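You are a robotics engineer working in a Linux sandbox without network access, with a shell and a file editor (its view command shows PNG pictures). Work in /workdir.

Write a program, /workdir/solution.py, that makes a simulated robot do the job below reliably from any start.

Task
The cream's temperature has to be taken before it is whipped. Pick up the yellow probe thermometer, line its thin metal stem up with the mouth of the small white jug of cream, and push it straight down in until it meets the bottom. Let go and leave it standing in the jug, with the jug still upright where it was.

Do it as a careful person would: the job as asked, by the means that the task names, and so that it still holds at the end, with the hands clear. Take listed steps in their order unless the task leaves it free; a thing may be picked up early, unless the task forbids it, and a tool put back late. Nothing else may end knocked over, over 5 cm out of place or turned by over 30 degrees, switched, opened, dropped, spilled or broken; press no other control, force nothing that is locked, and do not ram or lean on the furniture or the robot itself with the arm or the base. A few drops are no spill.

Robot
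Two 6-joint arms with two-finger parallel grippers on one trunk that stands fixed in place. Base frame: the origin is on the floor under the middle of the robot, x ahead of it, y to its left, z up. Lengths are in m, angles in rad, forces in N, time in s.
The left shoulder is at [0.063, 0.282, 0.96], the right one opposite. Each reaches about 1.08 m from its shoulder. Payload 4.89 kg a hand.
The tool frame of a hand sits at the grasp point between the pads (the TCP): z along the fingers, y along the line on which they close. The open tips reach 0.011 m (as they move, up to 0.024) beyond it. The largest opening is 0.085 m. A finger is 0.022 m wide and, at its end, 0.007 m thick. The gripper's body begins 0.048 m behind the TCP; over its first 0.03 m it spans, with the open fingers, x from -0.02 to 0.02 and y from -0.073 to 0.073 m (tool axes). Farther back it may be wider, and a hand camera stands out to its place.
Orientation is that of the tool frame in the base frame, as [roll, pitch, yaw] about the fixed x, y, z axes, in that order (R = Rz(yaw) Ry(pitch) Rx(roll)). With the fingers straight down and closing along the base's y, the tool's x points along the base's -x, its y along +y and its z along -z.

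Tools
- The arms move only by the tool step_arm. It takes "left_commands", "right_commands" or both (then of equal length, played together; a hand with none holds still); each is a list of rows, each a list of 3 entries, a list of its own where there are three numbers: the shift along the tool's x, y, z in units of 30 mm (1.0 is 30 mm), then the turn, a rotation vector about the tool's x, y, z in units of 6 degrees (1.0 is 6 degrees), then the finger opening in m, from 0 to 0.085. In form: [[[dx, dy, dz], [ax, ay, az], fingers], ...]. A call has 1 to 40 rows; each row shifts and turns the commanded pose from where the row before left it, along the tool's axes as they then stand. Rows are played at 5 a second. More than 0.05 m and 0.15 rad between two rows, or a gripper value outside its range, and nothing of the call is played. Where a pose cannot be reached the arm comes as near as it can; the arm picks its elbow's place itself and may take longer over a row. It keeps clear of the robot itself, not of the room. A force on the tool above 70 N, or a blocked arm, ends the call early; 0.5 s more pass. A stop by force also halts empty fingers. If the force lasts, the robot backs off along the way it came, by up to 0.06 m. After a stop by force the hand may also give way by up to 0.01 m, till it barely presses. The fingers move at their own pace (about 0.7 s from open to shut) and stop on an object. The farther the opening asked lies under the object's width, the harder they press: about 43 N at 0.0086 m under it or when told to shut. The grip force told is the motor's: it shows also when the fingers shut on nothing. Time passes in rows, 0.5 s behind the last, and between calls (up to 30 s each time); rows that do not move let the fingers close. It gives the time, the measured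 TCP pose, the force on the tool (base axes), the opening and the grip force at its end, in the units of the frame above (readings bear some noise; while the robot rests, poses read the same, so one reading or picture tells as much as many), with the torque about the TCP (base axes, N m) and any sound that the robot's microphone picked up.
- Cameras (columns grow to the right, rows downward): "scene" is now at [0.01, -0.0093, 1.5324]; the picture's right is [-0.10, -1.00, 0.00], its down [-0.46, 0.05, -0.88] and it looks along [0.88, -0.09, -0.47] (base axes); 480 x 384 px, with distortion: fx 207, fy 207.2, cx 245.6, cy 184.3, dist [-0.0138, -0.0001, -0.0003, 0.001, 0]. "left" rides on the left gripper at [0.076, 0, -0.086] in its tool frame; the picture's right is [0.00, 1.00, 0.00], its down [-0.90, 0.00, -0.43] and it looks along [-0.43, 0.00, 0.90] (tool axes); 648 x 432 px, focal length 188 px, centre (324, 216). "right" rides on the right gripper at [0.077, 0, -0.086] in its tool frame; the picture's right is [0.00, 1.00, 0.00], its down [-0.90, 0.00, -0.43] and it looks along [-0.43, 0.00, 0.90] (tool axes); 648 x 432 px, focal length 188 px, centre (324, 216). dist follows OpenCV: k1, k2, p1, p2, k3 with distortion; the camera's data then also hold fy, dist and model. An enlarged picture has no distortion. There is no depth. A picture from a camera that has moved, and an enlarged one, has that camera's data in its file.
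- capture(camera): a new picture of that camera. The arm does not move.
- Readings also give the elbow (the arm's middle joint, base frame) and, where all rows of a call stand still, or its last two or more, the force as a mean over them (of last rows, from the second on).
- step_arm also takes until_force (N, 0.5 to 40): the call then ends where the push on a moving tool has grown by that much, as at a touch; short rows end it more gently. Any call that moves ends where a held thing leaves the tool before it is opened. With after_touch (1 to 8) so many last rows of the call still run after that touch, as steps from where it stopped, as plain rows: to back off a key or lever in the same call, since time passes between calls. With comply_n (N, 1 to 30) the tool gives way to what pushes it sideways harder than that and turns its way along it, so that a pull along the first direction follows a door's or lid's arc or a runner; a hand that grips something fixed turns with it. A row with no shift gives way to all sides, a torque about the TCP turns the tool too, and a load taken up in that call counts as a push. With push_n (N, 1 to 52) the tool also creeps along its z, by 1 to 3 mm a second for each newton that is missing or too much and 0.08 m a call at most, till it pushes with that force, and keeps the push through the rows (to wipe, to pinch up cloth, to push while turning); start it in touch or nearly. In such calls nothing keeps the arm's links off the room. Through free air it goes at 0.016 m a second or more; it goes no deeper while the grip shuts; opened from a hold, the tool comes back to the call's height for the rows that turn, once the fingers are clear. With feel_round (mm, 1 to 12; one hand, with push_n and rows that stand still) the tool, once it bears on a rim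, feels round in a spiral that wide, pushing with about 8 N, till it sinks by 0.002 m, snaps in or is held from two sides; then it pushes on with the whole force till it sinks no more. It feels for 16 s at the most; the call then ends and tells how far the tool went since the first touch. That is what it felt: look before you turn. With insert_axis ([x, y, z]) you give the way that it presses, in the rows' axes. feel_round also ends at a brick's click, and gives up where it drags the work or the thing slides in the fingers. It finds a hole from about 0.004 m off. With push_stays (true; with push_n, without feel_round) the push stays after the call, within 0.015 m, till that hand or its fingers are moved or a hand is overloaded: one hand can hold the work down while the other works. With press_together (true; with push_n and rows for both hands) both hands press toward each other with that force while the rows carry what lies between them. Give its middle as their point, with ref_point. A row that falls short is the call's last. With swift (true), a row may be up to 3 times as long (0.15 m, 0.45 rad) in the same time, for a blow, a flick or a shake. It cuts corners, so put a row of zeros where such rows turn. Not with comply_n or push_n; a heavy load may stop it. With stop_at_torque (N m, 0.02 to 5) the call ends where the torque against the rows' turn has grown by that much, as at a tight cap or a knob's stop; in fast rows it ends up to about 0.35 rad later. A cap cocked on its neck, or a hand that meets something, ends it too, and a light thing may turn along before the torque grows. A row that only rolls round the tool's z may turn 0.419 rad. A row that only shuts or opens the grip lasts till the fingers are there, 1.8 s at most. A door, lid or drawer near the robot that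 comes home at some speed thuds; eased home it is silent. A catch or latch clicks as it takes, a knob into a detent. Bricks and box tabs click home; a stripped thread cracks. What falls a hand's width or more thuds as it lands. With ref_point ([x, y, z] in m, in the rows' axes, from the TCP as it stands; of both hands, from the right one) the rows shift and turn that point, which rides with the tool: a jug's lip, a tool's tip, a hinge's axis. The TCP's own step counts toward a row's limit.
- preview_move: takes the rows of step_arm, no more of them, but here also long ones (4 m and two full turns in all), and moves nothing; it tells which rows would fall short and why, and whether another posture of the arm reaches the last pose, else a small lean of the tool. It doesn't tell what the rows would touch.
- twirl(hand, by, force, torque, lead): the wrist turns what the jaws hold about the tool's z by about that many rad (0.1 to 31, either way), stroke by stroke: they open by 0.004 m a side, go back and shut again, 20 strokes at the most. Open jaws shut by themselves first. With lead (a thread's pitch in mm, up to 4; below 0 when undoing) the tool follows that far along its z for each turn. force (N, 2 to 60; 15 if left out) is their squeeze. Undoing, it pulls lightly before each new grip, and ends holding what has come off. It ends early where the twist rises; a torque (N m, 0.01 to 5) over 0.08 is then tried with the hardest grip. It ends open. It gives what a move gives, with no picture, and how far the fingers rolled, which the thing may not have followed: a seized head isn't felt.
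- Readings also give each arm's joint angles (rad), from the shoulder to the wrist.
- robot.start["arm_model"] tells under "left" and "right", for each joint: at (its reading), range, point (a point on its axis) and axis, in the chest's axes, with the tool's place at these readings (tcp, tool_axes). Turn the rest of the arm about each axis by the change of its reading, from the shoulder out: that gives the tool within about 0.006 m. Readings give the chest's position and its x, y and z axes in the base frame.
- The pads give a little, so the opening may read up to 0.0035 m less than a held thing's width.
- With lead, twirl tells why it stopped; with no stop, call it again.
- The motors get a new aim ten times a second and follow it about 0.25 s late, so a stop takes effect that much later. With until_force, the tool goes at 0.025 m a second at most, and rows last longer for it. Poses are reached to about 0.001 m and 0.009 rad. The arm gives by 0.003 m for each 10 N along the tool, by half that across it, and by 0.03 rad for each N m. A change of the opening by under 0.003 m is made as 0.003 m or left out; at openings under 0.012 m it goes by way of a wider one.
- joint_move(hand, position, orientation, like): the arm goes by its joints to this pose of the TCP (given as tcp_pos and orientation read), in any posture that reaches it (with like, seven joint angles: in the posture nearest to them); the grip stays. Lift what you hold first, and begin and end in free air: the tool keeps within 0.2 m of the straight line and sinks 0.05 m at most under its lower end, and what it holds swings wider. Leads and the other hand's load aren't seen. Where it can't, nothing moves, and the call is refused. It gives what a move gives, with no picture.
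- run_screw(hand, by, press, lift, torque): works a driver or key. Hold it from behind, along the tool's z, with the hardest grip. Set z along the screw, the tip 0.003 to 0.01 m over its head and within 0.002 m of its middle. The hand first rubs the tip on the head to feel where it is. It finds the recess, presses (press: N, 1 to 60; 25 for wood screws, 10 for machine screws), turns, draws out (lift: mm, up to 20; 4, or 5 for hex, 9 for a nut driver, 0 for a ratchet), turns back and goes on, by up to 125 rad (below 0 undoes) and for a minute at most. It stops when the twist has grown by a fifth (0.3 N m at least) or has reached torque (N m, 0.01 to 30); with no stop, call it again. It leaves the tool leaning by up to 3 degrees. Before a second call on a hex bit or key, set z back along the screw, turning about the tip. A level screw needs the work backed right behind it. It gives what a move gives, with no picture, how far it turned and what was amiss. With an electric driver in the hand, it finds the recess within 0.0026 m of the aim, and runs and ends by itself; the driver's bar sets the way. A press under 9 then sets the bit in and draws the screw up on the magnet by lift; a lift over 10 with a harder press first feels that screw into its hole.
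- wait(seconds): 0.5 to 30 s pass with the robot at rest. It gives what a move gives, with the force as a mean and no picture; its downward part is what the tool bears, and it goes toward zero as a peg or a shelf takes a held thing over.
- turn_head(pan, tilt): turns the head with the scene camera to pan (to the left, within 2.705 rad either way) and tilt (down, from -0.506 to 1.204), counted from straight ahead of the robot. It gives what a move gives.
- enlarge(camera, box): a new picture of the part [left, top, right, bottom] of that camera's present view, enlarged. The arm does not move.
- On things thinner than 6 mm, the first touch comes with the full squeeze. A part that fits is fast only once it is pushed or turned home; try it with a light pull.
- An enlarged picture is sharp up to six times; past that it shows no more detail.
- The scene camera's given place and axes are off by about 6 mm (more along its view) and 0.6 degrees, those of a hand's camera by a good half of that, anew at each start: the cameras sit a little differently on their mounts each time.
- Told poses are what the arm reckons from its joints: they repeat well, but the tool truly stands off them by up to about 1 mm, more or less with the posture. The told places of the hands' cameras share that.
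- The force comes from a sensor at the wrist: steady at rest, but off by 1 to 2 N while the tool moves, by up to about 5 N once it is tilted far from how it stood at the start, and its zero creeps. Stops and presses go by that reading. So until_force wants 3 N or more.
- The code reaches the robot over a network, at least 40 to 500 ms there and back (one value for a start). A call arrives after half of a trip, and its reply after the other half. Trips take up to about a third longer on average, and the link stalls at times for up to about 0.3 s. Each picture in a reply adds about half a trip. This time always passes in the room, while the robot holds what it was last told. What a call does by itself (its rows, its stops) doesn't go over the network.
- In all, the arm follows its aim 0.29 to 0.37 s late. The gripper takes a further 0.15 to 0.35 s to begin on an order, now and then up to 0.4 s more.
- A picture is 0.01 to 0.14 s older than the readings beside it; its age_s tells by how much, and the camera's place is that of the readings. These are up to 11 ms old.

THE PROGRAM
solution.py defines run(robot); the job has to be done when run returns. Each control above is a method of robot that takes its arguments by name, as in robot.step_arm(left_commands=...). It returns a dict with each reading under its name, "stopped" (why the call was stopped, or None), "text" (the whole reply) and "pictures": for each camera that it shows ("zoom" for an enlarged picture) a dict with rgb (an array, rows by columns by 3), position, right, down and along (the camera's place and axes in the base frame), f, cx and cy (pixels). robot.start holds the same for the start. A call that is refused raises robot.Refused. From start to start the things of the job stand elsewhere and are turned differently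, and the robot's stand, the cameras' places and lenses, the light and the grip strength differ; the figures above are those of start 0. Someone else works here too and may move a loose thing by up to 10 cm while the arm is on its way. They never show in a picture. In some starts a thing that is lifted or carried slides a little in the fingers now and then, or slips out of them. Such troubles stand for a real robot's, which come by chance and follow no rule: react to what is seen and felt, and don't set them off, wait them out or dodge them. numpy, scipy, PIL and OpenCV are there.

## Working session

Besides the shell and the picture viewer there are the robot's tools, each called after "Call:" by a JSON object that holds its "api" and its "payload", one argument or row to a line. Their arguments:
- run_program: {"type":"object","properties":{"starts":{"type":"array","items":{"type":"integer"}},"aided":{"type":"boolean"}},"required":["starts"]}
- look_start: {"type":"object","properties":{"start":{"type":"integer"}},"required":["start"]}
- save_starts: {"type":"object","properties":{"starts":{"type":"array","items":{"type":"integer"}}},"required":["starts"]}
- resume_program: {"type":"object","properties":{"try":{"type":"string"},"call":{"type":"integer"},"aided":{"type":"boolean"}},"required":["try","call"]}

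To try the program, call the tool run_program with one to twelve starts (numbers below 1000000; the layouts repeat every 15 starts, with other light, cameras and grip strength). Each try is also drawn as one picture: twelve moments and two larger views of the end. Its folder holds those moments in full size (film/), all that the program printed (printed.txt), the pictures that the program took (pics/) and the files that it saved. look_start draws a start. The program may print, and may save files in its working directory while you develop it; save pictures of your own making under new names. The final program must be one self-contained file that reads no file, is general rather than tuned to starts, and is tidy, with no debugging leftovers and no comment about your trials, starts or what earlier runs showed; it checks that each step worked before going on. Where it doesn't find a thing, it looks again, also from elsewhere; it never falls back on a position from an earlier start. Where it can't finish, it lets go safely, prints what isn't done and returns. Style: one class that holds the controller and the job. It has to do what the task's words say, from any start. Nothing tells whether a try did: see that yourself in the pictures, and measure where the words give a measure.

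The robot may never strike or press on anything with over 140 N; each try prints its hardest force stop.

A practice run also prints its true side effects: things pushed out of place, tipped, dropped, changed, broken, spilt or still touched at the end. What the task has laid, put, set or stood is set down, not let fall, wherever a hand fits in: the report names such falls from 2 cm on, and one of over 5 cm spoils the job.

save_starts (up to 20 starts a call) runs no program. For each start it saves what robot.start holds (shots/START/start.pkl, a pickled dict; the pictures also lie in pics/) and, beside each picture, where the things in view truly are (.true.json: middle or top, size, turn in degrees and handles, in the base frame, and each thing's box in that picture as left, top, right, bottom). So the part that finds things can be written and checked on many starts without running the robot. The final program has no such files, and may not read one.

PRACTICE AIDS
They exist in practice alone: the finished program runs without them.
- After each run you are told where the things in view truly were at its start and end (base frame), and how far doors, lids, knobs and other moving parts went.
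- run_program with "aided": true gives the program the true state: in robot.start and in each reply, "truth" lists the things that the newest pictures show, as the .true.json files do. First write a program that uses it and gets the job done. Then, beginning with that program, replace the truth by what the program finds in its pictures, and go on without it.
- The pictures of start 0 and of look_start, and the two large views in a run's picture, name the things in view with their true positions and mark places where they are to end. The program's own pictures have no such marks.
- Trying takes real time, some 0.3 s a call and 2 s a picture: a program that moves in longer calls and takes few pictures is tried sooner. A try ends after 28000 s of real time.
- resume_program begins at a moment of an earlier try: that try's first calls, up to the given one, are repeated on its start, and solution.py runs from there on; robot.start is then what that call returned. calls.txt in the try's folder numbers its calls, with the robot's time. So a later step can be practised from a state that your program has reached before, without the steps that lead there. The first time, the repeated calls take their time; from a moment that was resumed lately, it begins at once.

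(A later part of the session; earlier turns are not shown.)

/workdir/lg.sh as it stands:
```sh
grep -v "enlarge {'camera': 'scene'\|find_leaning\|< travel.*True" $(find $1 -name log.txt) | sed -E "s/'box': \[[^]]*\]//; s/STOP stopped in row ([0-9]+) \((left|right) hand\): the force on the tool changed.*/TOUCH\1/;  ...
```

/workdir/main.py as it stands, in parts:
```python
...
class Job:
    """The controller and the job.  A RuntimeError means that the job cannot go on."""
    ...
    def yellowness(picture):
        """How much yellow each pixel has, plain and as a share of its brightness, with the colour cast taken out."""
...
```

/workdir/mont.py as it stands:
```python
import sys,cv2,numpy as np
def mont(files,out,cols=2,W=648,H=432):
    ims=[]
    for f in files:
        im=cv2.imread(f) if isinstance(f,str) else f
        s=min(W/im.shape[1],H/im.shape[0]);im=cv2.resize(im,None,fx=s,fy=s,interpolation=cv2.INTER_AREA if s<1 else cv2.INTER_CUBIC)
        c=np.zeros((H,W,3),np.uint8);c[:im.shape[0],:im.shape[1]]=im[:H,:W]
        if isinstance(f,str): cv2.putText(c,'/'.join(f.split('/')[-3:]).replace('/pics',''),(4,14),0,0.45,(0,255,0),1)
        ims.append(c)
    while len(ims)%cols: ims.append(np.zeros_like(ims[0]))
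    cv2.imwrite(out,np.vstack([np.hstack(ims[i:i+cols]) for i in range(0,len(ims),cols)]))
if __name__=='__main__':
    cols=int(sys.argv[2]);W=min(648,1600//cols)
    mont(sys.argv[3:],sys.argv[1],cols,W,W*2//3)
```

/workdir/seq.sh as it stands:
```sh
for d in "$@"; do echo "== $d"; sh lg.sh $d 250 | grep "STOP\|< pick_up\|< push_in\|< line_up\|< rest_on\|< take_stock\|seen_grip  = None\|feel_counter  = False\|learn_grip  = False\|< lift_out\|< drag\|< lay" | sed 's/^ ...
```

```bash
cd /workdir && ls runs | tail -15; ls runs/026_start22 runs/026_start22/pics | head -60; sh lg.sh runs/026_start22 230 | head -150
```

```text
025_start5
025_start7
025_start8
026_start15
026_start16
026_start17
026_start18
026_start19
026_start20
026_start21
026_start22
026_start23
026_start24
026_start25
026_start26
runs/026_start22:
calls.txt
dumps.pkl
film
film.png
log.txt
pics
printed.txt
solution.py

runs/026_start22/pics:
000_left.json
000_left.png
000_right.json
000_right.png
000_scene.json
000_scene.png
005_scene.json
005_scene.png
006_zoom.json
006_zoom.png
007_zoom.json
007_zoom.png
008_zoom.json
008_zoom.png
009_zoom.json
009_zoom.png
012_zoom.json
012_zoom.png
014_zoom.json
014_zoom.png
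017_zoom.json
017_zoom.png
023_zoom.json
023_zoom.png
025_zoom.json
025_zoom.png
026_zoom.json
026_zoom.png
035_scene.json
035_scene.png
036_zoom.json
036_zoom.png
037_zoom.json
037_zoom.png
038_zoom.json
038_zoom.png
039_zoom.json
039_zoom.png
042_zoom.json
042_zoom.png
045_zoom.json
045_zoom.png
051_zoom.json
051_zoom.png
053_zoom.json
053_zoom.png
054_zoom.json
054_zoom.png
063_scene.json
#1 turn_head {'pan': 0.0, 'tilt': 0.58} TH [0.79, 0.155, 0.882] yaw -115.0 tilt 0 ft [0.87, 0.894] ; JUG [0.966, 0.21, 0.874]
#2 t=3.7 left 7 rows -> [0.3802 0.4297 1.2   ] F[ 0.1 -0.1 -0.4] op 0.0851 
#3 t=6.9 right 11 rows -> [ 0.3802 -0.4297  1.2004] F[-0.5  0.2  0. ] op 0.0851 
> take_stock ()
  #4 capture {'camera': 'scene'} TH [0.79, 0.155, 0.882] yaw -115.0 tilt 0 ft [0.87, 0.894] ; JUG [0.966, 0.21, 0.874]
  < find_rim ((0.0430, 0.1100), [0.93 0.1  0.98]) = ([0.9767 0.2193 0.98  ], 0.8077)  
  < find_rim ((0.0340, 0.0950), [0.95  0.05  0.965]) = ([1.0568 0.0288 0.965 ], 0.9575)  
  < find_rim ((0.1150, 0.1670), [ 0.9   -0.45   1.037]) = ([ 0.8435 -0.4394  1.037 ], 0.6995)  
  < find_lying  = (P[0.8253 0.2244 0.8820|x 0.442 0.897 0.000|z 0.00 0.00 1.00], 0.9803)  
  < find_lying  = (P[0.8241 0.2243 0.8820|x 0.453 0.892 0.000|z 0.00 0.00 1.00], 0.9518)  
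  < find_lying  = (P[0.8238 0.2241 0.8820|x 0.448 0.894 0.000|z 0.00 0.00 1.00], 0.9565)  
  < find_lying  = (P[0.8236 0.2237 0.8820|x 0.454 0.891 0.000|z 0.00 0.00 1.00], 0.9639)  
  < find_lying  = (P[0.8235 0.2236 0.8820|x 0.451 0.892 0.000|z 0.00 0.00 1.00], 0.9676)  
  < stem_sign  = -0.5546  
  > measure_jug (pic)
    #9 t=16.9 left 25 rows -> [0.9422 0.2274 1.1217] F[0.5 0.4 1.6] op 0.0851 
    #10 enlarge left TH [0.79, 0.155, 0.882] yaw -115.0 tilt 0 ft [0.87, 0.894] ; JUG [0.966, 0.21, 0.874]
    < find_rim ((0.0430, 0.1100), [0.9767 0.2193 0.98  ]) = ([0.9663 0.2087 0.98  ], 0.7803)  
    < find_rim ((0.0340, 0.0950), [0.95  0.05  0.965]) = ([1.046  0.0194 0.965 ], 0.9570)  
    < find_rim ((0.1150, 0.1670), [ 0.9   -0.45   1.037]) = ([ 0.8348 -0.4446  1.037 ], 0.6555)  
  < measure_jug  = None (1.2s) 
  > measure_probe ()
    #11 t=21.0 left 7 rows -> [0.8277 0.2238 1.0281] F[0.7 0.4 0.8] op 0.0851 
    #12 enlarge left TH [0.79, 0.155, 0.882] yaw -115.0 tilt 0 ft [0.87, 0.894] ; JUG [0.966, 0.21, 0.874]
    < find_lying  = (P[0.8200 0.2119 0.8820|x 0.421 0.907 0.000|z 0.00 0.00 1.00], 0.9780)  
    < find_lying  = (P[0.8212 0.2144 0.8820|x 0.432 0.902 0.000|z 0.00 0.00 1.00], 0.8699)  
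    < stem_sign  = -1.4896  
    < find_rim ((0.0340, 0.0950), [1.046  0.0194 0.965 ]) = ([1.0434 0.0232 0.965 ], 0.5013)  
  < measure_probe  = None  
< take_stock  = False (3.1s) 
< plan_grasp  = (left, P[-0.0329 -0.0000 0.0288|x 0.940 0.000 -0.342|z -0.34 0.00 -0.94], False)  
> pick_up (left, P[-0.0329 -0.0000 0.0288|x 0.940 0.000 -0.342|z -0.34 0.00 -0.94])
  #13 t=26.6 left 17 rows -> [0.7921 0.1531 0.9632] F[-0.1 -1.   0.6] op 0.0552 
  #14 enlarge left TH [0.79, 0.155, 0.882] yaw -115.0 tilt 0 ft [0.87, 0.894] ; JUG [0.966, 0.21, 0.874]
  < find_lying  = (P[0.8206 0.2117 0.8820|x 0.425 0.905 0.000|z 0.00 0.00 1.00], 0.9639)  
  < find_lying  = (P[0.8307 0.2342 0.8820|x 0.425 0.905 0.000|z 0.00 0.00 1.00], 0.8051)  
  < stem_sign  = -1.2228  
  #15 t=28.4 left 1 rows -> [0.7941 0.1566 0.9537] F[ 0.  -1.2  1. ] op 0.0552 
  #16 t=31.5 left 10 rows -> [0.8031 0.1728 0.9034] F[-0.3 -1.2  0.7] op 0.0552 
  #17 t=34.1 left 11 rows -> [0.8031 0.1739 0.8925] F[-0.1 -1.2  1.5] op 0.0552 TOUCH8
  #18 t=35.5 left 2 rows -> [0.803  0.1749 0.8976] F[ 0.  -1.1  0. ] op 0.0552 
  < feel_counter  = True  
  #19 enlarge left TH [0.79, 0.155, 0.882] yaw -115.0 tilt 0 ft [0.87, 0.894] ; JUG [0.966, 0.21, 0.874]
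  #20 t=38.2 left 3 rows -> [0.8029 0.1748 0.8976] F[ 0.3 -1.   0.2] op 0.0240 
  #21 enlarge left TH [0.793, 0.154, 0.882] yaw -115.0 tilt 0 ft [0.87, 0.894] ; JUG [0.966, 0.21, 0.874]
  #22 enlarge left TH [0.793, 0.154, 0.882] yaw -115.0 tilt 0 ft [0.87, 0.894] ; JUG [0.966, 0.21, 0.874]
  < seen_grip  = None  
  < learn_grip  = False  grip P[-0.0330 -0.0000 0.0287|x 0.939 0.000 -0.345|z -0.34 0.00 -0.94]
  #23 t=41.2 left 3 rows -> [0.8029 0.1748 0.8976] F[ 0.2 -1.   0.1] op 0.0285 
  #24 t=43.0 left 3 rows -> [0.8029 0.1748 0.8976] F[-0.1 -1.1  0.1] op 0.0344 
  #25 t=45.0 left 3 rows -> [0.8029 0.1748 0.8976] F[ 0.1 -1.1  0. ] op 0.0552 
  #26 t=47.6 left 8 rows -> [0.7929 0.1523 0.9633] F[ 0.  -0.8  0.2] op 0.0552 
< pick_up  = False (0.8s) 
> take_stock ()
  #27 t=53.4 left 23 rows -> [0.3802 0.4314 1.1992] F[ 0.2 -0.1  0.4] op 0.0851 
  #28 capture {'camera': 'scene'} TH [0.793, 0.154, 0.882] yaw -115.0 tilt 0 ft [0.87, 0.894] ; JUG [0.966, 0.21, 0.874]
  < find_rim ((0.0430, 0.1100), [0.93 0.1  0.98]) = ([0.9674 0.208  0.98  ], 0.8970)  
  < find_rim ((0.0340, 0.0950), [0.95  0.05  0.965]) = ([1.046  0.0197 0.965 ], 0.9506) (0.8s) 
  < find_rim ((0.1150, 0.1670), [ 0.9   -0.45   1.037]) = ([ 0.8335 -0.4438  1.037 ], 0.6857)  
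  < find_lying  = (P[0.8204 0.2138 0.8820|x 0.432 0.902 0.000|z 0.00 0.00 1.00], 0.9806)  
  < find_lying  = (P[0.8198 0.2157 0.8820|x 0.440 0.898 0.000|z 0.00 0.00 1.00], 0.9345)  
  < find_lying  = (P[0.8196 0.2161 0.8820|x 0.430 0.903 0.000|z 0.00 0.00 1.00], 0.9422)  
  < find_lying  = (P[0.8179 0.2123 0.8820|x 0.439 0.898 0.000|z 0.00 0.00 1.00], 0.9514)  
  < find_lying  = (P[0.8176 0.2120 0.8820|x 0.434 0.901 0.000|z 0.00 0.00 1.00], 0.9559)  
  < stem_sign  = -0.5610  
  > measure_probe ()
    #33 t=63.3 left 22 rows -> [0.8218 0.2115 1.0275] F[-0.5  0.5  0.7] op 0.0851 
    #34 enlarge left TH [0.793, 0.154, 0.882] yaw -115.0 tilt 0 ft [0.87, 0.894] ; JUG [0.966, 0.21, 0.874]
    < find_lying  = (P[0.8216 0.2110 0.8820|x 0.410 0.912 0.000|z 0.00 0.00 1.00], 0.9736)  
    < find_lying  = (P[0.8216 0.2143 0.8820|x 0.416 0.909 0.000|z 0.00 0.00 1.00], 0.9298)  
    < stem_sign  = -1.5044  
    < find_rim ((0.0340, 0.0950), [1.046  0.0197 0.965 ]) = ([1.0433 0.0242 0.965 ], 0.7151)  
  < measure_probe  = None  
< take_stock  = False (2.5s) 
< plan_grasp  = (left, P[-0.0329 -0.0000 0.0288|x 0.940 0.000 -0.342|z -0.34 0.00 -0.94], False)  
> pick_up (left, P[-0.0329 -0.0000 0.0288|x 0.940 0.000 -0.342|z -0.34 0.00 -0.94])
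  #35 t=69.0 left 18 rows -> [0.7955 0.1517 0.9635] F[-0.1 -0.8  0.7] op 0.0552 
  #36 enlarge left TH [0.793, 0.154, 0.882] yaw -115.0 tilt 0 ft [0.87, 0.894] ; JUG [0.966, 0.21, 0.874]
  < find_lying  = (P[0.8230 0.2116 0.8820|x 0.409 0.912 0.000|z 0.00 0.00 1.00], 0.9649)  
  < find_lying  = (P[0.8329 0.2342 0.8820|x 0.415 0.910 0.000|z 0.00 0.00 1.00], 0.8039)  
  < stem_sign  = -1.1854  
  #37 t=70.8 left 1 rows -> [0.7976 0.1564 0.9536] F[ 0.  -0.9  1.1] op 0.0552 
  #38 t=74.0 left 10 rows -> [0.8062 0.1728 0.9027] F[-0.2 -1.1  0.7] op 0.0552 
  #39 t=76.6 left 11 rows -> [0.8065 0.1732 0.8925] F[-0.3 -1.1  1.5] op 0.0552 TOUCH9
  #40 t=78.0 left 2 rows -> [0.8063 0.1742 0.8978] F[-0.2 -1.5  0.5] op 0.0552 
  < feel_counter  = True  
  #41 enlarge left TH [0.793, 0.154, 0.882] yaw -115.0 tilt 0 ft [0.87, 0.894] ; JUG [0.966, 0.21, 0.874]
  #42 t=80.7 left 3 rows -> [0.8064 0.1742 0.8981] F[-0.1 -1.6  0.2] op 0.0240 
  #43 enlarge left TH [0.797, 0.153, 0.882] yaw -113.0 tilt 0 ft [0.87, 0.894] ; JUG [0.966, 0.21, 0.874]
  #44 enlarge left TH [0.797, 0.153, 0.882] yaw -113.0 tilt 0 ft [0.87, 0.894] ; JUG [0.966, 0.21, 0.874]
  < seen_grip  = P[-0.0241 -0.0042 0.0043|x 0.972 0.000 0.234|z 0.23 -0.00 -0.97]  
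  < learn_grip  = False  grip P[-0.0329 0.0000 0.0292|x 0.939 -0.000 -0.344|z -0.34 -0.00 -0.94]
  #45 t=84.0 left 3 rows -> [0.8064 0.1741 0.8981] F[-0.1 -1.3  0.5] op 0.0285 
  #46 t=86.0 left 3 rows -> [0.8063 0.1741 0.8981] F[ 0.  -1.4  0.3] op 0.0344 
  #47 t=88.1 left 3 rows -> [0.8064 0.1741 0.8981] F[-0.1 -1.3  0.3] op 0.0552 
  #48 t=90.5 left 7 rows -> [0.7964 0.1526 0.964 ] F[ 0.5 -1.   0.3] op 0.0552 
< pick_up  = False (0.8s) 
> take_stock ()
  #49 t=96.6 left 24 rows -> [0.3798 0.4319 1.1967] F[ 0.  -0.3  0.1] op 0.0851 
  #50 capture {'camera': 'scene'} TH [0.797, 0.153, 0.882] yaw -113.0 tilt 0 ft [0.87, 0.894] ; JUG [0.966, 0.21, 0.874]
  < find_rim ((0.0430, 0.1100), [0.93 0.1  0.98]) = ([0.9671 0.208  0.98  ], 0.8951)  
  < find_rim ((0.0340, 0.0950), [0.95  0.05  0.965]) = ([1.0461 0.0195 0.965 ], 0.9538) (0.8s) 
  < find_rim ((0.1150, 0.1670), [ 0.9   -0.45   1.037]) = ([ 0.8335 -0.4438  1.037 ], 0.6890)  
  < find_lying  = (P[0.8227 0.2128 0.8820|x 0.411 0.912 0.000|z 0.00 0.00 1.00], 0.9828)  
  < find_lying  = (P[0.8226 0.2161 0.8820|x 0.414 0.910 0.000|z 0.00 0.00 1.00], 0.9294)  
  < find_lying  = (P[0.8225 0.2165 0.8820|x 0.405 0.914 0.000|z 0.00 0.00 1.00], 0.9356)  
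  < find_lying  = (P[0.8203 0.2113 0.8820|x 0.422 0.906 0.000|z 0.00 0.00 1.00], 0.9495)  
  < find_lying  = (P[0.8201 0.2111 0.8820|x 0.416 0.909 0.000|z 0.00 0.00 1.00], 0.9536)  
  < stem_sign  = -0.5346  
  > measure_probe ()
    #55 t=106.5 left 22 rows -> [0.8241 0.2111 1.0288] F[-0.1  0.6  1. ] op 0.0851 
    #56 enlarge left TH [0.797, 0.153, 0.882] yaw -113.0 tilt 0 ft [0.87, 0.894] ; JUG [0.966, 0.21, 0.874]
    < find_lying  = (P[0.8238 0.2100 0.8820|x 0.389 0.921 0.000|z 0.00 0.00 1.00], 0.9749)  
    < find_lying  = (P[0.8238 0.2134 0.8820|x 0.392 0.920 0.000|z 0.00 0.00 1.00], 0.9375)  
    < stem_sign  = -1.5527  
    < find_rim ((0.0340, 0.0950), [1.0461 0.0195 0.965 ]) = ([1.0469 0.0233 0.965 ], 0.7255)  
  < measure_probe  = None  
< take_stock  = False (2.6s) 
< plan_grasp  = (left, P[-0.0317 -0.0000 0.0324|x 0.906 0.000 -0.423|z -0.42 0.00 -0.91], False)  
> pick_up (left, P[-0.0317 -0.0000 0.0324|x 0.906 0.000 -0.423|z -0.42 0.00 -0.91])
  #57 t=112.2 left 18 rows -> [0.7956 0.1435 0.9615] F[-0.3 -1.   1.1] op 0.0552 
  #58 enlarge left TH [0.797, 0.153, 0.882] yaw -113.0 tilt 0 ft [0.87, 0.894] ; JUG [0.966, 0.21, 0.874]
  < find_lying  = (P[0.8245 0.2098 0.8820|x 0.393 0.919 0.000|z 0.00 0.00 1.00], 0.9422)  
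  < find_lying  = (P[0.8373 0.2357 0.8820|x 0.430 0.903 0.000|z 0.00 0.00 1.00], 0.7397)  
  < stem_sign  = -1.0822  
  #59 t=113.9 left 1 rows -> [0.7981 0.1477 0.9527] F[ 0.  -1.6  1.2] op 0.0552 
  #60 t=117.1 left 10 rows -> [0.8073 0.1691 0.9027] F[ 0.  -1.5  1.1] op 0.0552 
  #61 t=119.5 left 11 rows -> [0.8079 0.1697 0.8928] F[-0.6 -1.   2.3] op 0.0552 TOUCH8
  #62 t=121.1 left 2 rows -> [0.8079 0.1705 0.8986] F[-0.4 -1.2  0.4] op 0.0552 
  < feel_counter  = True  
  #63 enlarge left TH [0.797, 0.153, 0.882] yaw -113.0 tilt 0 ft [0.87, 0.894] ; JUG [0.966, 0.21, 0.874]
  #64 t=123.8 left 3 rows -> [0.8079 0.1704 0.8984] F[-0.2 -1.1  0.7] op 0.0240 
  #65 enlarge left TH [0.8, 0.152, 0.882] yaw -112.0 tilt 0 ft [0.87, 0.894] ; JUG [0.966, 0.21, 0.874]
  #66 enlarge left TH [0.8, 0.152, 0.882] yaw -112.0 tilt 0 ft [0.87, 0.894] ; JUG [0.966, 0.21, 0.874]
  < seen_grip  = None  
  < learn_grip  = False  grip P[-0.0318 0.0000 0.0329|x 0.906 0.000 -0.422|z -0.42 -0.00 -0.91]
  #67 t=127.1 left 3 rows -> [0.8079 0.1705 0.8984] F[-0.3 -0.9  0.7] op 0.0285 
  #68 t=129.1 left 3 rows -> [0.8079 0.1704 0.8984] F[-0.2 -1.2  0.6] op 0.0344 
  #69 t=131.2 left 3 rows -> [0.8079 0.1705 0.8984] F[-0.2 -1.1  0.7] op 0.0552 
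  #70 t=133.8 left 8 rows -> [0.7959 0.1437 0.9616] F[-0.4 -0.7  0.5] op 0.0552 
< pick_up  = False (0.8s) 
> take_stock ()
  #71 t=139.7 left 23 rows -> [0.3818 0.4302 1.2021] F[0.2 0.3 0.3] op 0.0851 
  #72 capture {'camera': 'scene'} TH [0.8, 0.152, 0.882] yaw -112.0 tilt 0 ft [0.87, 0.894] ; JUG [0.966, 0.21, 0.874]
  < find_rim ((0.0430, 0.1100), [0.93 0.1  0.98]) = ([0.9674 0.208  0.98  ], 0.8984)  
  < find_rim ((0.0340, 0.0950), [0.95  0.05  0.965]) = ([1.046  0.0196 0.965 ], 0.9507)  
  < find_rim ((0.1150, 0.1670), [ 0.9   -0.45   1.037]) = ([ 0.8337 -0.444   1.037 ], 0.6690)  
  < find_lying  = (P[0.8244 0.2123 0.8820|x 0.393 0.920 0.000|z 0.00 0.00 1.00], 0.9816)  
  < find_lying  = (P[0.8241 0.2149 0.8820|x 0.399 0.917 0.000|z 0.00 0.00 1.00], 0.9326)  
  < find_lying  = (P[0.8241 0.2155 0.8820|x 0.387 0.922 0.000|z 0.00 0.00 1.00], 0.9401)  
```

```bash
cd /workdir && ls runs/026_start22/pics | tr '\n' ' '; python3 mont.py m.png 2 runs/026_start22/pics/023_zoom.png runs/026_start22/pics/025_zoom.png runs/026_start22/pics/026_zoom.png runs/026_start22/pics/053_zoom.png; sh seq.sh runs/026_start22 runs/026_start16 runs/026_start18 runs/026_start21
```

```text
000_left.json 000_left.png 000_right.json 000_right.png 000_scene.json 000_scene.png 005_scene.json 005_scene.png 006_zoom.json 006_zoom.png 007_zoom.json 007_zoom.png 008_zoom.json 008_zoom.png 009_zoom.json 009_zoom.png 012_zoom.json 012_zoom.png 014_zoom.json 014_zoom.png 017_zoom.json 017_zoom.png 023_zoom.json 023_zoom.png 025_zoom.json 025_zoom.png 026_zoom.json 026_zoom.png 035_scene.json 035_scene.png 036_zoom.json 036_zoom.png 037_zoom.json 037_zoom.png 038_zoom.json 038_zoom.png 039_zoom.json 039_zoom.png 042_zoom.json 042_zoom.png 045_zoom.json 045_zoom.png 051_zoom.json 051_zoom.png 053_zoom.json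 053_zoom.png 054_zoom.json 054_zoom.png 063_scene.json 063_scene.png 064_zoom.json 064_zoom.png 065_zoom.json 065_zoom.png 066_zoom.json 066_zoom.png 067_zoom.json 067_zoom.png 070_zoom.json 070_zoom.png 073_zoom.json 073_zoom.png 079_zoom.json 079_zoom.png 081_zoom.json 081_zoom.png 082_zoom.json 082_zoom.png 090_scene.json 090_scene.png 091_zoom.json 091_zoom.png 092_zoom.json 092_zoom.png 093_zoom.json 093_zoom.png 094_zoom.json 094_zoom.png 097_zoom.json 097_zoom.png 099_zoom.json 099_zoom.png 105_zoom.json 105_zoom.png 108_zoom.json 108_zoom.png 109_zoom.json 109_zoom.png 115_scene.json 115_scene.png 116_zoom.json 116_zoom.png 117_zoom.json 117_zoom.png 118_zoom.json 118_zoom.png 119_zoom.json 119_zoom.png 122_zoom.json 122_zoom.png 126_zoom.json 126_zoom.png 131_zoom.json 131_zoom.png 134_zoom.json 134_zoom.png 135_zoom.json 135_zoom.png 141_scene.json 141_scene.png 142_zoom.json 142_zoom.png 143_zoom.json 143_zoom.png 144_zoom.json 144_zoom.png 145_zoom.json 145_zoom.png 147_zoom.json 147_zoom.png 151_zoom.json 151_zoom.png 157_zoom.json 157_zoom.png 159_zoom.json 159_zoom.png 160_zoom.json 160_zoom.png 162_zoom.json 162_zoom.png 163_zoom.json 163_zoom.png 165_zoom.json 165_zoom.png 166_zoom.json 166_zoom.png 169_zoom.json 169_zoom.png 170_zoom.json 170_zoom.png 179_scene.json 179_scene.png 180_zoom.json 180_zoom.png 181_zoom.json 181_zoom.png 182_zoom.json 182_zoom.png 183_zoom.json 183_zoom.png 185_zoom.json 185_zoom.png 188_zoom.json 188_zoom.png 193_zoom.json 193_zoom.png 195_zoom.json 195_zoom.png 196_zoom.json 196_zoom.png 198_zoom.json 198_zoom.png 199_zoom.json 199_zoom.png 200_zoom.json 200_zoom.png 203_zoom.json 203_zoom.png 204_zoom.json 204_zoom.png 205_zoom.json 205_zoom.png 207_zoom.json 207_zoom.png 208_zoom.json 208_zoom.png 209_zoom.json 209_zoom.png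 212_zoom.json 212_zoom.png 213_zoom.json 213_zoom.png 214_zoom.json 214_zoom.png 225_scene.json 225_scene.png 226_zoom.json 226_zoom.png 227_zoom.json 227_zoom.png 228_zoom.json 228_zoom.png 229_zoom.json 229_zoom.png == runs/026_start22
take_stock=False|seen_grip=None|learn_grip=False  grip P[-0.0330 -0.0000 0.0287|x |pick_up=False|take_stock=False|learn_grip=False  grip P[-0.0329 0.0000 0.0292|x 0|pick_up=False|take_stock=False|seen_grip=None|learn_grip=False  grip P[-0.0318 0.0000 0.0329|x 0|pick_up=False|take_stock=False|SLIP|pick_up=False|take_stock=False|SLIP|pick_up=False|take_stock=False|pick_up=True|lay_down=None|take_stock=False|pick_up=True|line_up=3.7961|push_in=True|rest_on_rim=None|take_stock=True|
== runs/026_start16
take_stock=False|pick_up=False|take_stock=False|pick_up=True|seen_grip=None|lay_down=None|take_stock=False|SLIP|pick_up=False|take_stock=False|pick_up=True|line_up=4.1888|push_in=True|rest_on_rim=None|take_stock=True|
== runs/026_start18
take_stock=False|pick_up=False|take_stock=False|pick_up=True|lay_down=None|take_stock=False|pick_up=True|line_up=4.0579|push_in=True|rest_on_rim=None|take_stock=True|
== runs/026_start21
take_stock=False|seen_grip=None|pick_up=True|line_up=3.7961|push_in=True|rest_on_rim=None|take_stock=True|
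```

View /workdir/m.png

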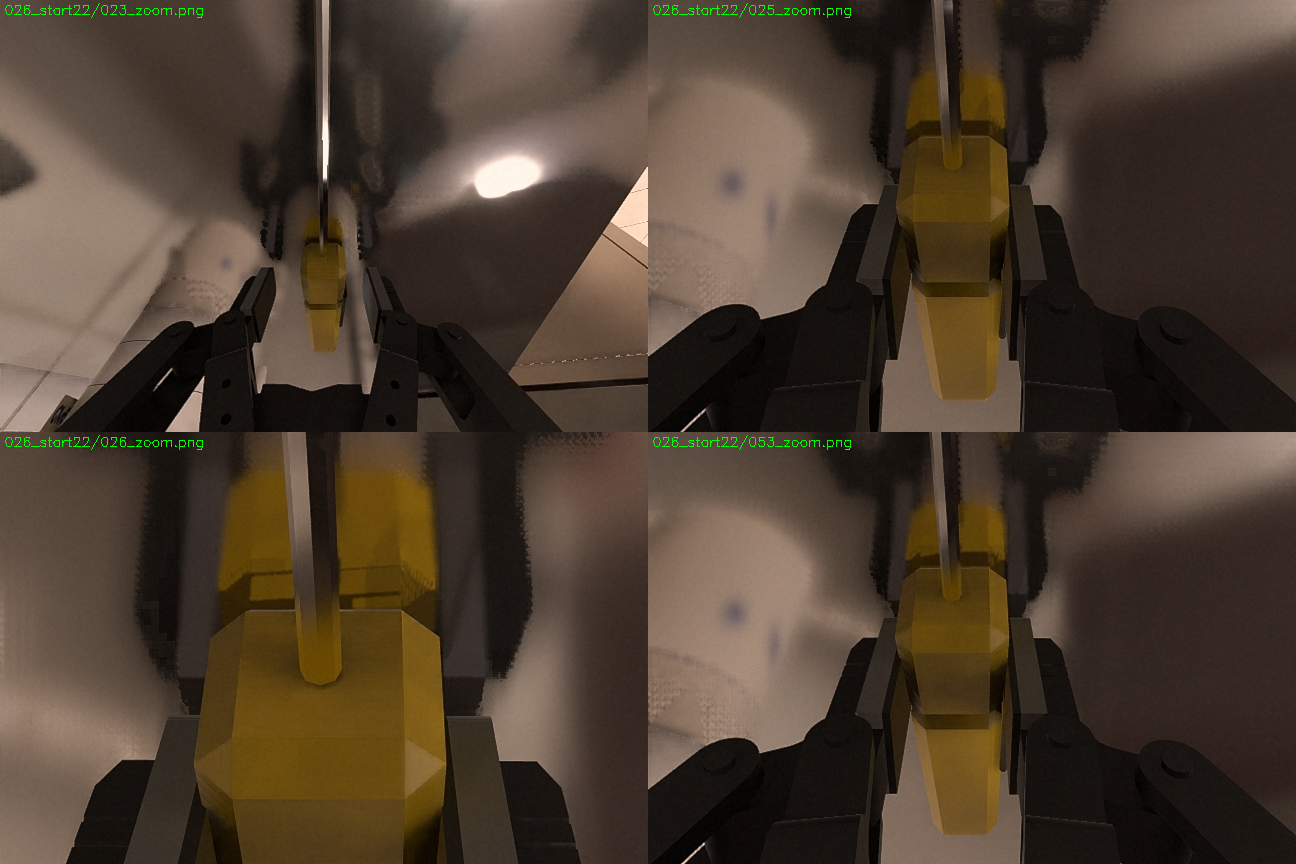

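```bash
cd /workdir && sh lg.sh runs/026_start21 200 | grep -B12 -A6 "seen_grip  = None"; echo; sh lg.sh runs/026_start16 200 | grep -B12 -A6 "seen_grip  = None"; echo;  sh lg.sh runs/026_start16 200 | grep -B8 -m1 "< pick_up  = False"; sh lg.sh runs/026_start18 200 | grep -B8 -m1 "< pick_up  = False"; head -5 runs/026_start21/calls.txt; grep -n "enlarge" runs/026_start21/calls.txt | head -20
```

```text
  #18 t=37.5 right 11 rows -> [ 0.8829 -0.147   0.8926] F[ 0.9 -0.3 -0.5] op 0.0553 TOUCH8
  #19 t=38.7 right 2 rows -> [ 0.8836 -0.1479  0.8977] F[ 0.6  0.3 -1.5] op 0.0553 
  < feel_counter  = True  
  #20 enlarge right TH [0.935, -0.229, 0.882] yaw -57.0 tilt 0 ft [0.87, 0.894] ; JUG [0.786, 0.258, 0.874]
  #21 t=40.9 right 3 rows -> [ 0.8834 -0.1479  0.8981] F[ 0.4 -0.3 -1.5] op 0.0241 
  #22 enlarge right TH [0.936, -0.228, 0.882] yaw -57.0 tilt 0 ft [0.87, 0.894] ; JUG [0.786, 0.258, 0.874]
  #23 enlarge right TH [0.936, -0.228, 0.882] yaw -57.0 tilt 0 ft [0.87, 0.894] ; JUG [0.786, 0.258, 0.874]
  < seen_grip  = P[0.0178 -0.0010 0.0304|x 0.954 0.000 0.298|z 0.30 0.01 -0.95]  
  < learn_grip  = True  grip P[0.0184 -0.0000 0.0239|x 0.938 -0.000 0.347|z 0.35 0.01 -0.94]
  #24 t=43.4 right 6 rows -> [ 0.883  -0.148   0.9677] F[ 0.8  0.1 -3.3] op 0.0241 
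  #25 enlarge right TH [0.935, -0.228, 0.952] yaw -57.0 tilt 0 ft [0.939, 0.964] ; JUG [0.786, 0.258, 0.874]
  #26 enlarge right TH [0.935, -0.228, 0.951] yaw -57.0 tilt 0 ft [0.939, 0.964] ; JUG [0.786, 0.258, 0.874]
  < seen_grip  = None  
  < check_grip  = True  grip P[0.0184 -0.0000 0.0239|x 0.938 -0.000 0.347|z 0.35 0.01 -0.94]
< pick_up  = True (1.0s) 
> line_up ()
  < find_rim ((0.0430, 0.1100), [0.786 0.257 0.98 ]) = ([0.7825 0.2573 0.98  ], 0.8748)  
  #28 t=50.4 right 26 rows -> [0.7705 0.246  1.2317] F[ 1.3 -0.6 -2.2] op 0.0241 
  #29 enlarge right TH [0.784, 0.256, 1.136] yaw 61.0 tilt 90 ft [1.006, 1.266] ; JUG [0.786, 0.258, 0.874]

  < seen_grip  = P[0.0239 -0.0010 0.0648|x -0.786 0.002 -0.618|z 0.59 -0.28 -0.75]  
  < check_grip  = True  grip P[0.0239 -0.0010 0.0648|x -0.786 0.002 -0.618|z 0.59 -0.28 -0.75]
< pick_up  = True (1.0s) 
> lay_down (((0.6121, left, P[0.0199 -0.0000 0.0162|x 0.996 -0.000 0.087|z 0.09 0.00 -1.00]), (0.3361, left, P[0.0070 -0.0000 0.0150|x 0.996 -0.000 0.087|z 0.09 0.00 -1.00]), (0.9722, left, P[0.0196 -
  #43 t=93.0 right 23 rows -> [ 0.7887 -0.1411  0.987 ] F[-1.5  0.5 -0.2] op 0.0239 
  #44 enlarge right TH [0.793, -0.122, 0.97] yaw 93.0 tilt 19 ft [0.933, 1.008] ; JUG [0.801, 0.14, 0.874]
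  #45 enlarge right TH [0.793, -0.122, 0.97] yaw 93.0 tilt 19 ft [0.933, 1.008] ; JUG [0.801, 0.14, 0.874]
  < seen_grip  = P[0.0162 -0.0015 0.0695|x -0.781 -0.000 -0.624|z 0.60 -0.28 -0.75]  
  < check_grip  = True  grip P[0.0162 -0.0015 0.0695|x -0.781 -0.000 -0.624|z 0.60 -0.28 -0.75]
  #46 t=95.5 right 4 rows -> [ 0.7854 -0.1448  0.9487] F[-1.7  0.9 -0.1] op 0.0239 
  #47 enlarge right TH [0.79, -0.126, 0.932] yaw 93.0 tilt 19 ft [0.895, 0.968] ; JUG [0.801, 0.14, 0.874]
  #48 enlarge right TH [0.79, -0.126, 0.932] yaw 93.0 tilt 19 ft [0.896, 0.969] ; JUG [0.801, 0.14, 0.874]
  < seen_grip  = None  
  < check_grip  = True  grip P[0.0162 -0.0015 0.0695|x -0.781 -0.000 -0.624|z 0.60 -0.28 -0.75]
  #49 t=97.4 right 2 rows -> [ 0.7854 -0.1437  0.9397] F[-1.6  0.5  0. ] op 0.0239 
  > set_down ()
    #50 t=100.6 right 35 rows -> [ 0.7858 -0.1432  0.9204] F[-1.5  1.1 -0.1] op 0.0239 TOUCH12
    #51 t=102.4 right 3 rows -> [ 0.7858 -0.1432  0.9206] F[-1.7  0.9  0.6] op 0.0283 
    #52 t=104.3 right 3 rows -> [ 0.7859 -0.1432  0.9206] F[-1.6  1.   0.2] op 0.0344 

  < stem_sign  = 0.7401  
  #16 t=37.2 right 1 rows -> [0.9215 0.0032 0.9495] F[-0.1  0.   0.9] op 0.0553 
  #17 t=40.3 right 10 rows -> [0.9506 0.0011 0.9025] F[0.  0.1 0.5] op 0.0553 
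  #18 t=42.6 right 11 rows -> [0.9516 0.0014 0.8933] F[0.4 0.5 1.3] op 0.0553 TOUCH8
  #19 t=43.8 right 2 rows -> [0.9514 0.0003 0.8989] F[0.  0.6 0.7] op 0.0553 
  < feel_counter  = True  
  #20 enlarge right TH [0.993, 0.02, 0.882] yaw 174.0 tilt 0 ft [0.87, 0.894] ; JUG [0.801, 0.14, 0.874]
  #21 t=45.8 right 4 rows -> [0.9171 0.0035 0.9589] F[-0.1  0.3  0.3] op 0.0553 
< pick_up  = False  
  < stem_sign  = -1.1595  
  #15 t=26.5 left 1 rows -> [0.7497 0.0065 0.9563] F[-0.4  0.   0.3] op 0.0553 
  #16 t=29.4 left 10 rows -> [0.7498 0.0017 0.9012] F[-0.5  0.1  0.4] op 0.0553 
  #17 t=31.6 left 11 rows -> [0.7496 0.001  0.8914] F[-0.5  0.3  1.4] op 0.0553 TOUCH8
  #18 t=32.7 left 2 rows -> [0.7507 0.0006 0.8971] F[-0.2  0.7  0. ] op 0.0553 
  < feel_counter  = True  
  #19 enlarge left TH [0.819, -0.041, 0.882] yaw -89.0 tilt 0 ft [0.87, 0.894]
  #20 t=34.4 left 4 rows -> [0.7503 0.0072 0.9663] F[ 0.5  0.4 -0.6] op 0.0553 
< pick_up  = False  
1 1.2 s turn_head
2 3.5 s step_arm
3 5.5 s step_arm
4 5.6 s capture
5 5.8 s enlarge
5:5 5.8 s enlarge
6:6 5.9 s enlarge
7:7 6.1 s enlarge
8:8 6.2 s enlarge
10:10 13.0 s enlarge
13:13 25.0 s enlarge
15:15 31.2 s enlarge
20:20 38.8 s enlarge
22:22 41.0 s enlarge
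23:23 41.2 s enlarge
25:25 43.5 s enlarge
26:26 43.7 s enlarge
27:27 44.1 s enlarge
29:29 50.5 s enlarge
30:30 50.8 s enlarge
31:31 51.1 s enlarge
34:34 59.3 s enlarge
35:35 59.6 s enlarge
36:36 59.9 s enlarge
46:46 83.8 s enlarge
```

```bash
cd /workdir && sh lg.sh runs/026_start16 200 | grep -B26 -m1 "> lay_down" | cut -c1-170; ls runs/026_start21/pics | tr '\n' ' '; echo; ls runs/026_start16/pics | tr '\n' ' '
```

```text
  < measure_probe  = None  
< take_stock  = False (2.2s) 
< plan_grasp  = (right, P[0.0268 0.0077 0.0489|x -0.766 -0.220 -0.604|z 0.64 -0.26 -0.72], False)  
> pick_up (right, P[0.0268 0.0077 0.0489|x -0.766 -0.220 -0.604|z 0.64 -0.26 -0.72])
  #30 t=73.5 right 33 rows -> [ 0.9623 -0.0133  0.9527] F[0.6 0.6 0.7] op 0.0553 
  #31 enlarge right TH [0.993, 0.02, 0.882] yaw 174.0 tilt 0 ft [0.87, 0.894] ; JUG [0.801, 0.14, 0.874]
  < find_lying  = (P[1.0653 0.0143 0.8820|x -0.995 0.104 0.000|z 0.00 0.00 1.00], 0.9462)  
  < find_lying  = (P[1.0695 0.0142 0.8820|x -0.997 0.073 0.000|z 0.00 0.00 1.00], 0.8598)  
  < stem_sign  = 0.8019  
  #32 t=74.9 right 1 rows -> [ 0.9747 -0.0069  0.9452] F[0.4 0.8 1. ] op 0.0553 
  #33 t=78.0 right 10 rows -> [1.0094 0.0096 0.9056] F[0.  0.6 0.8] op 0.0553 
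  #34 t=79.9 right 10 rows -> [1.0104 0.0095 0.9002] F[0.8 1.  1.3] op 0.0553 TOUCH6
  #35 t=80.9 right 1 rows -> [1.0124 0.0104 0.902 ] F[0.4 0.8 0.8] op 0.0553 
  < feel_counter  = True  
  #36 enlarge right TH [0.993, 0.02, 0.882] yaw 174.0 tilt 0 ft [0.87, 0.894] ; JUG [0.801, 0.14, 0.874]
  #37 t=83.5 right 3 rows -> [1.0122 0.0106 0.9062] F[-0.6 -0.2  6. ] op 0.0239 
  #38 enlarge right TH [0.994, 0.015, 0.885] yaw -173.0 tilt 16 ft [0.87, 0.9] ; JUG [0.801, 0.14, 0.874]
  #39 enlarge right TH [0.994, 0.015, 0.885] yaw -173.0 tilt 16 ft [0.87, 0.9] ; JUG [0.801, 0.14, 0.874]
  < seen_grip  = P[0.0219 0.0006 0.0571|x -0.757 -0.011 -0.653|z 0.63 -0.28 -0.73]  
  < learn_grip  = True  grip P[0.0242 0.0000 0.0524|x -0.781 -0.000 -0.624|z 0.60 -0.28 -0.75]
  #40 t=86.3 right 6 rows -> [1.0132 0.0103 0.9724] F[ 0.2  0.7 -0.5] op 0.0239 
  #41 enlarge right TH [0.995, 0.015, 0.951] yaw -173.0 tilt 16 ft [0.936, 0.967] ; JUG [0.801, 0.14, 0.874]
  #42 enlarge right TH [0.995, 0.015, 0.951] yaw -173.0 tilt 16 ft [0.936, 0.967] ; JUG [0.801, 0.14, 0.874]
  < seen_grip  = P[0.0239 -0.0010 0.0648|x -0.786 0.002 -0.618|z 0.59 -0.28 -0.75]  
  < check_grip  = True  grip P[0.0239 -0.0010 0.0648|x -0.786 0.002 -0.618|z 0.59 -0.28 -0.75]
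< pick_up  = True (1.0s) 
> lay_down (((0.6121, left, P[0.0199 -0.0000 0.0162|x 0.996 -0.000 0.087|z 0.09 0.00 -1.00]), (0.3361, left, P[0.0070 -0.0000 0.0150|x 0.996 -0.000 0.087|z 0.09 0.00 -1.0
000_left.json 000_left.png 000_right.json 000_right.png 000_scene.json 000_scene.png 005_scene.json 005_scene.png 006_zoom.json 006_zoom.png 007_zoom.json 007_zoom.png 008_zoom.json 008_zoom.png 009_zoom.json 009_zoom.png 012_zoom.json 012_zoom.png 017_zoom.json 017_zoom.png 020_zoom.json 020_zoom.png 026_zoom.json 026_zoom.png 028_zoom.json 028_zoom.png 029_zoom.json 029_zoom.png 032_zoom.json 032_zoom.png 033_zoom.json 033_zoom.png 034_zoom.json 034_zoom.png 037_zoom.json 037_zoom.png 038_zoom.json 038_zoom.png 039_zoom.json 039_zoom.png 043_zoom.json 043_zoom.png 044_zoom.json 044_zoom.png 045_zoom.json 045_zoom.png 058_scene.json 058_scene.png 059_zoom.json 059_zoom.png 060_zoom.json 060_zoom.png 061_zoom.json 061_zoom.png 062_zoom.json 062_zoom.png 
000_left.json 000_left.png 000_right.json 000_right.png 000_scene.json 000_scene.png 005_scene.json 005_scene.png 006_zoom.json 006_zoom.png 007_zoom.json 007_zoom.png 008_zoom.json 008_zoom.png 009_zoom.json 009_zoom.png 012_zoom.json 012_zoom.png 014_zoom.json 014_zoom.png 019_zoom.json 019_zoom.png 025_zoom.json 025_zoom.png 029_scene.json 029_scene.png 030_zoom.json 030_zoom.png 031_zoom.json 031_zoom.png 032_zoom.json 032_zoom.png 033_zoom.json 033_zoom.png 036_zoom.json 036_zoom.png 039_zoom.json 039_zoom.png 045_zoom.json 045_zoom.png 047_zoom.json 047_zoom.png 048_zoom.json 048_zoom.png 051_zoom.json 051_zoom.png 052_zoom.json 052_zoom.png 055_zoom.json 055_zoom.png 056_zoom.json 056_zoom.png 058_zoom.json 058_zoom.png 059_zoom.json 059_zoom.png 070_scene.json 070_scene.png 071_zoom.json 071_zoom.png 072_zoom.json 072_zoom.png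 073_zoom.json 073_zoom.png 074_zoom.json 074_zoom.png 077_zoom.json 077_zoom.png 079_zoom.json 079_zoom.png 086_zoom.json 086_zoom.png 088_zoom.json 088_zoom.png 089_zoom.json 089_zoom.png 095_scene.json 095_scene.png 096_zoom.json 096_zoom.png 097_zoom.json 097_zoom.png 098_zoom.json 098_zoom.png 099_zoom.json 099_zoom.png 102_zoom.json 102_zoom.png 104_zoom.json 104_zoom.png 110_zoom.json 110_zoom.png 112_zoom.json 112_zoom.png 113_zoom.json 113_zoom.png 115_zoom.json 115_zoom.png 116_zoom.json 116_zoom.png 118_zoom.json 118_zoom.png 120_zoom.json 120_zoom.png 121_zoom.json 121_zoom.png 122_zoom.json 122_zoom.png 125_zoom.json 125_zoom.png 126_zoom.json 126_zoom.png 127_zoom.json 127_zoom.png 130_zoom.json 130_zoom.png 131_zoom.json 131_zoom.png 132_zoom.json 132_zoom.png 144_scene.json 144_scene.png 145_zoom.json 145_zoom.png 146_zoom.json 146_zoom.png 147_zoom.json 147_zoom.png 148_zoom.json 148_zoom.png 
```

```bash
cd /workdir && P=runs/026_start21/pics; python3 mont.py m.png 2 $P/028_zoom.png $P/029_zoom.png $P/032_zoom.png $P/033_zoom.png $P/037_zoom.png $P/038_zoom.png; cat $P/032_zoom.json; grep -n "seen_grip" runs/026_start21/log.txt
```

```text
{"position": [0.9064, -0.1833, 1.0753], "right": [-0.8352, -0.5498, 0.0045], "down": [-0.5473, 0.832, 0.0905], "along": [-0.0536, 0.0731, -0.9959], "f": 279.1, "cx": 327.0, "cy": 227.9, "age_s": 0.098}61:  < seen_grip  = P[0.0178 -0.0010 0.0304|x 0.954 0.000 0.298|z 0.30 0.01 -0.95]  
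66:  < seen_grip  = None  
76:  < seen_grip  = P[0.0185 -0.0001 0.0238|x 0.934 -0.000 0.357|z 0.36 0.01 -0.93]  
86:  < seen_grip  = P[0.0184 -0.0002 0.0237|x 0.935 -0.000 0.355|z 0.36 0.01 -0.93]  
```

View /workdir/m.png

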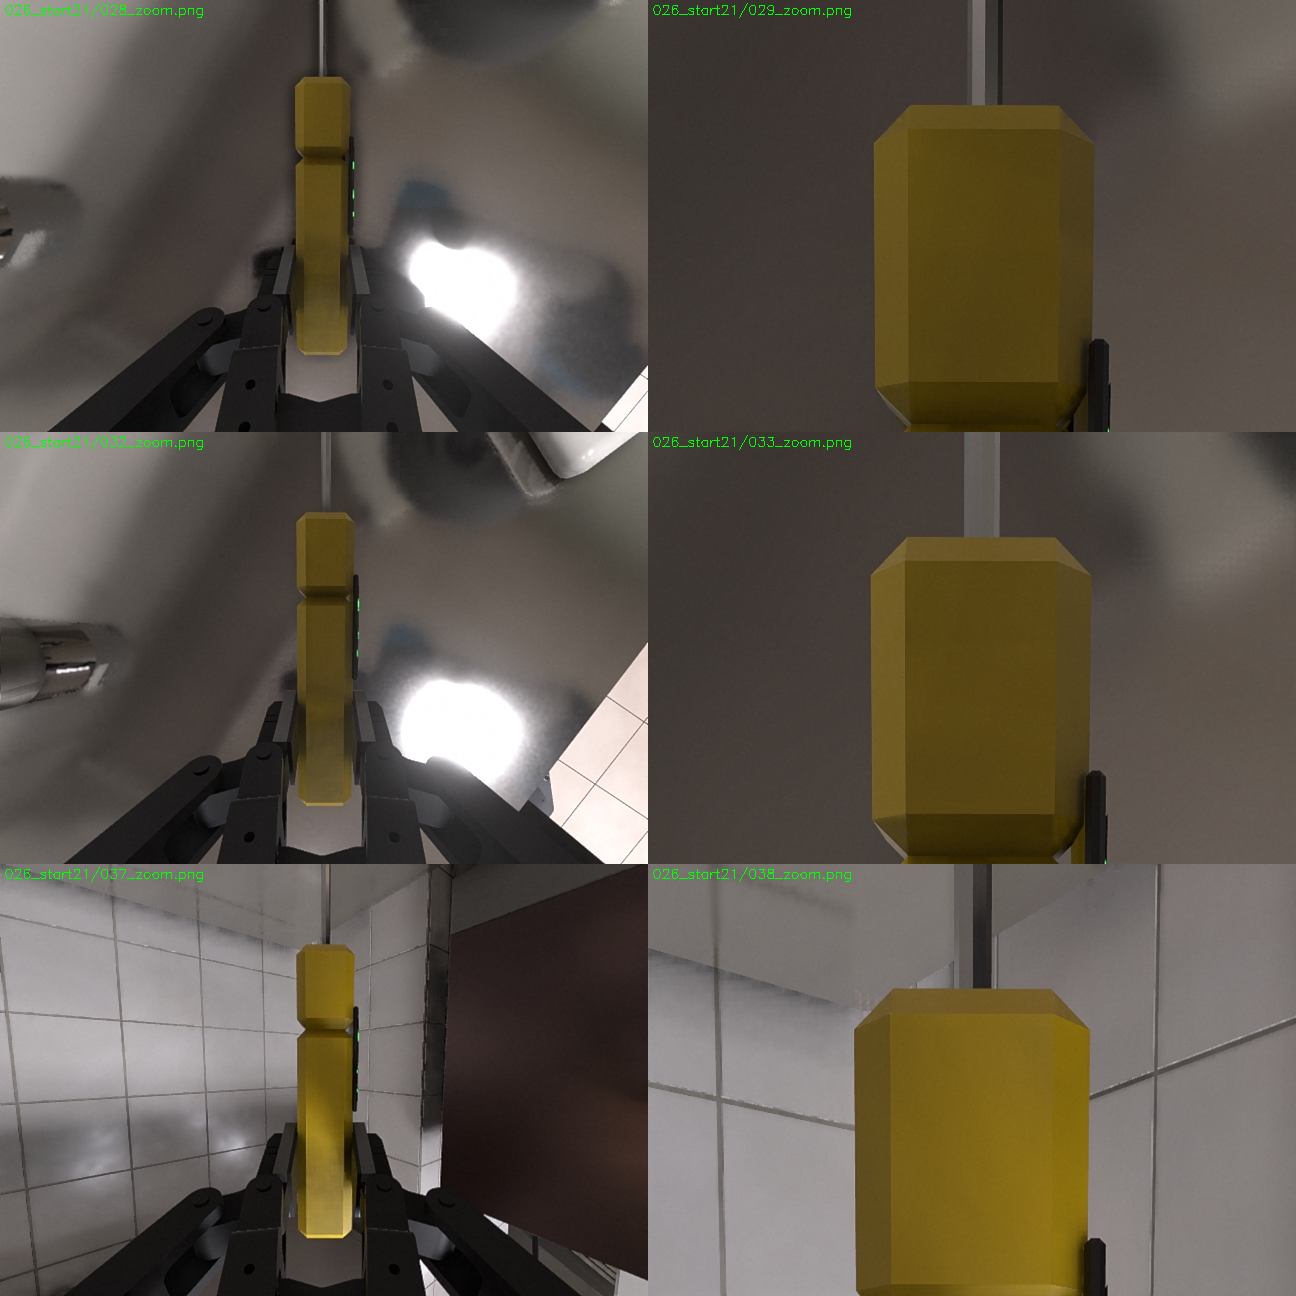

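```bash
cd /workdir && cat > t1.py <<'E'
import cv2, numpy as np, json, sys
from main import *
out=[]
for f in sys.argv[1:]:
    rgb=cv2.imread(f)[...,::-1].copy()
    a,p=Job.yellowness({'rgb':rgb})
    vis=np.zeros_like(rgb)
    vis[p>0.15]=(0,0,255); vis[p>0.22]=(0,255,0); vis[p>0.35]=(255,255,0); vis[p>0.5]=(255,0,0)
    out.append(np.hstack([rgb,vis]))
cv2.imwrite('m.png',np.vstack(out)[...,::-1])
E
P=runs/026_start21/pics; python3 t1.py $P/028_zoom.png $P/032_zoom.png runs/026_start22/pics/025_zoom.png
```

```text
(no output)
```

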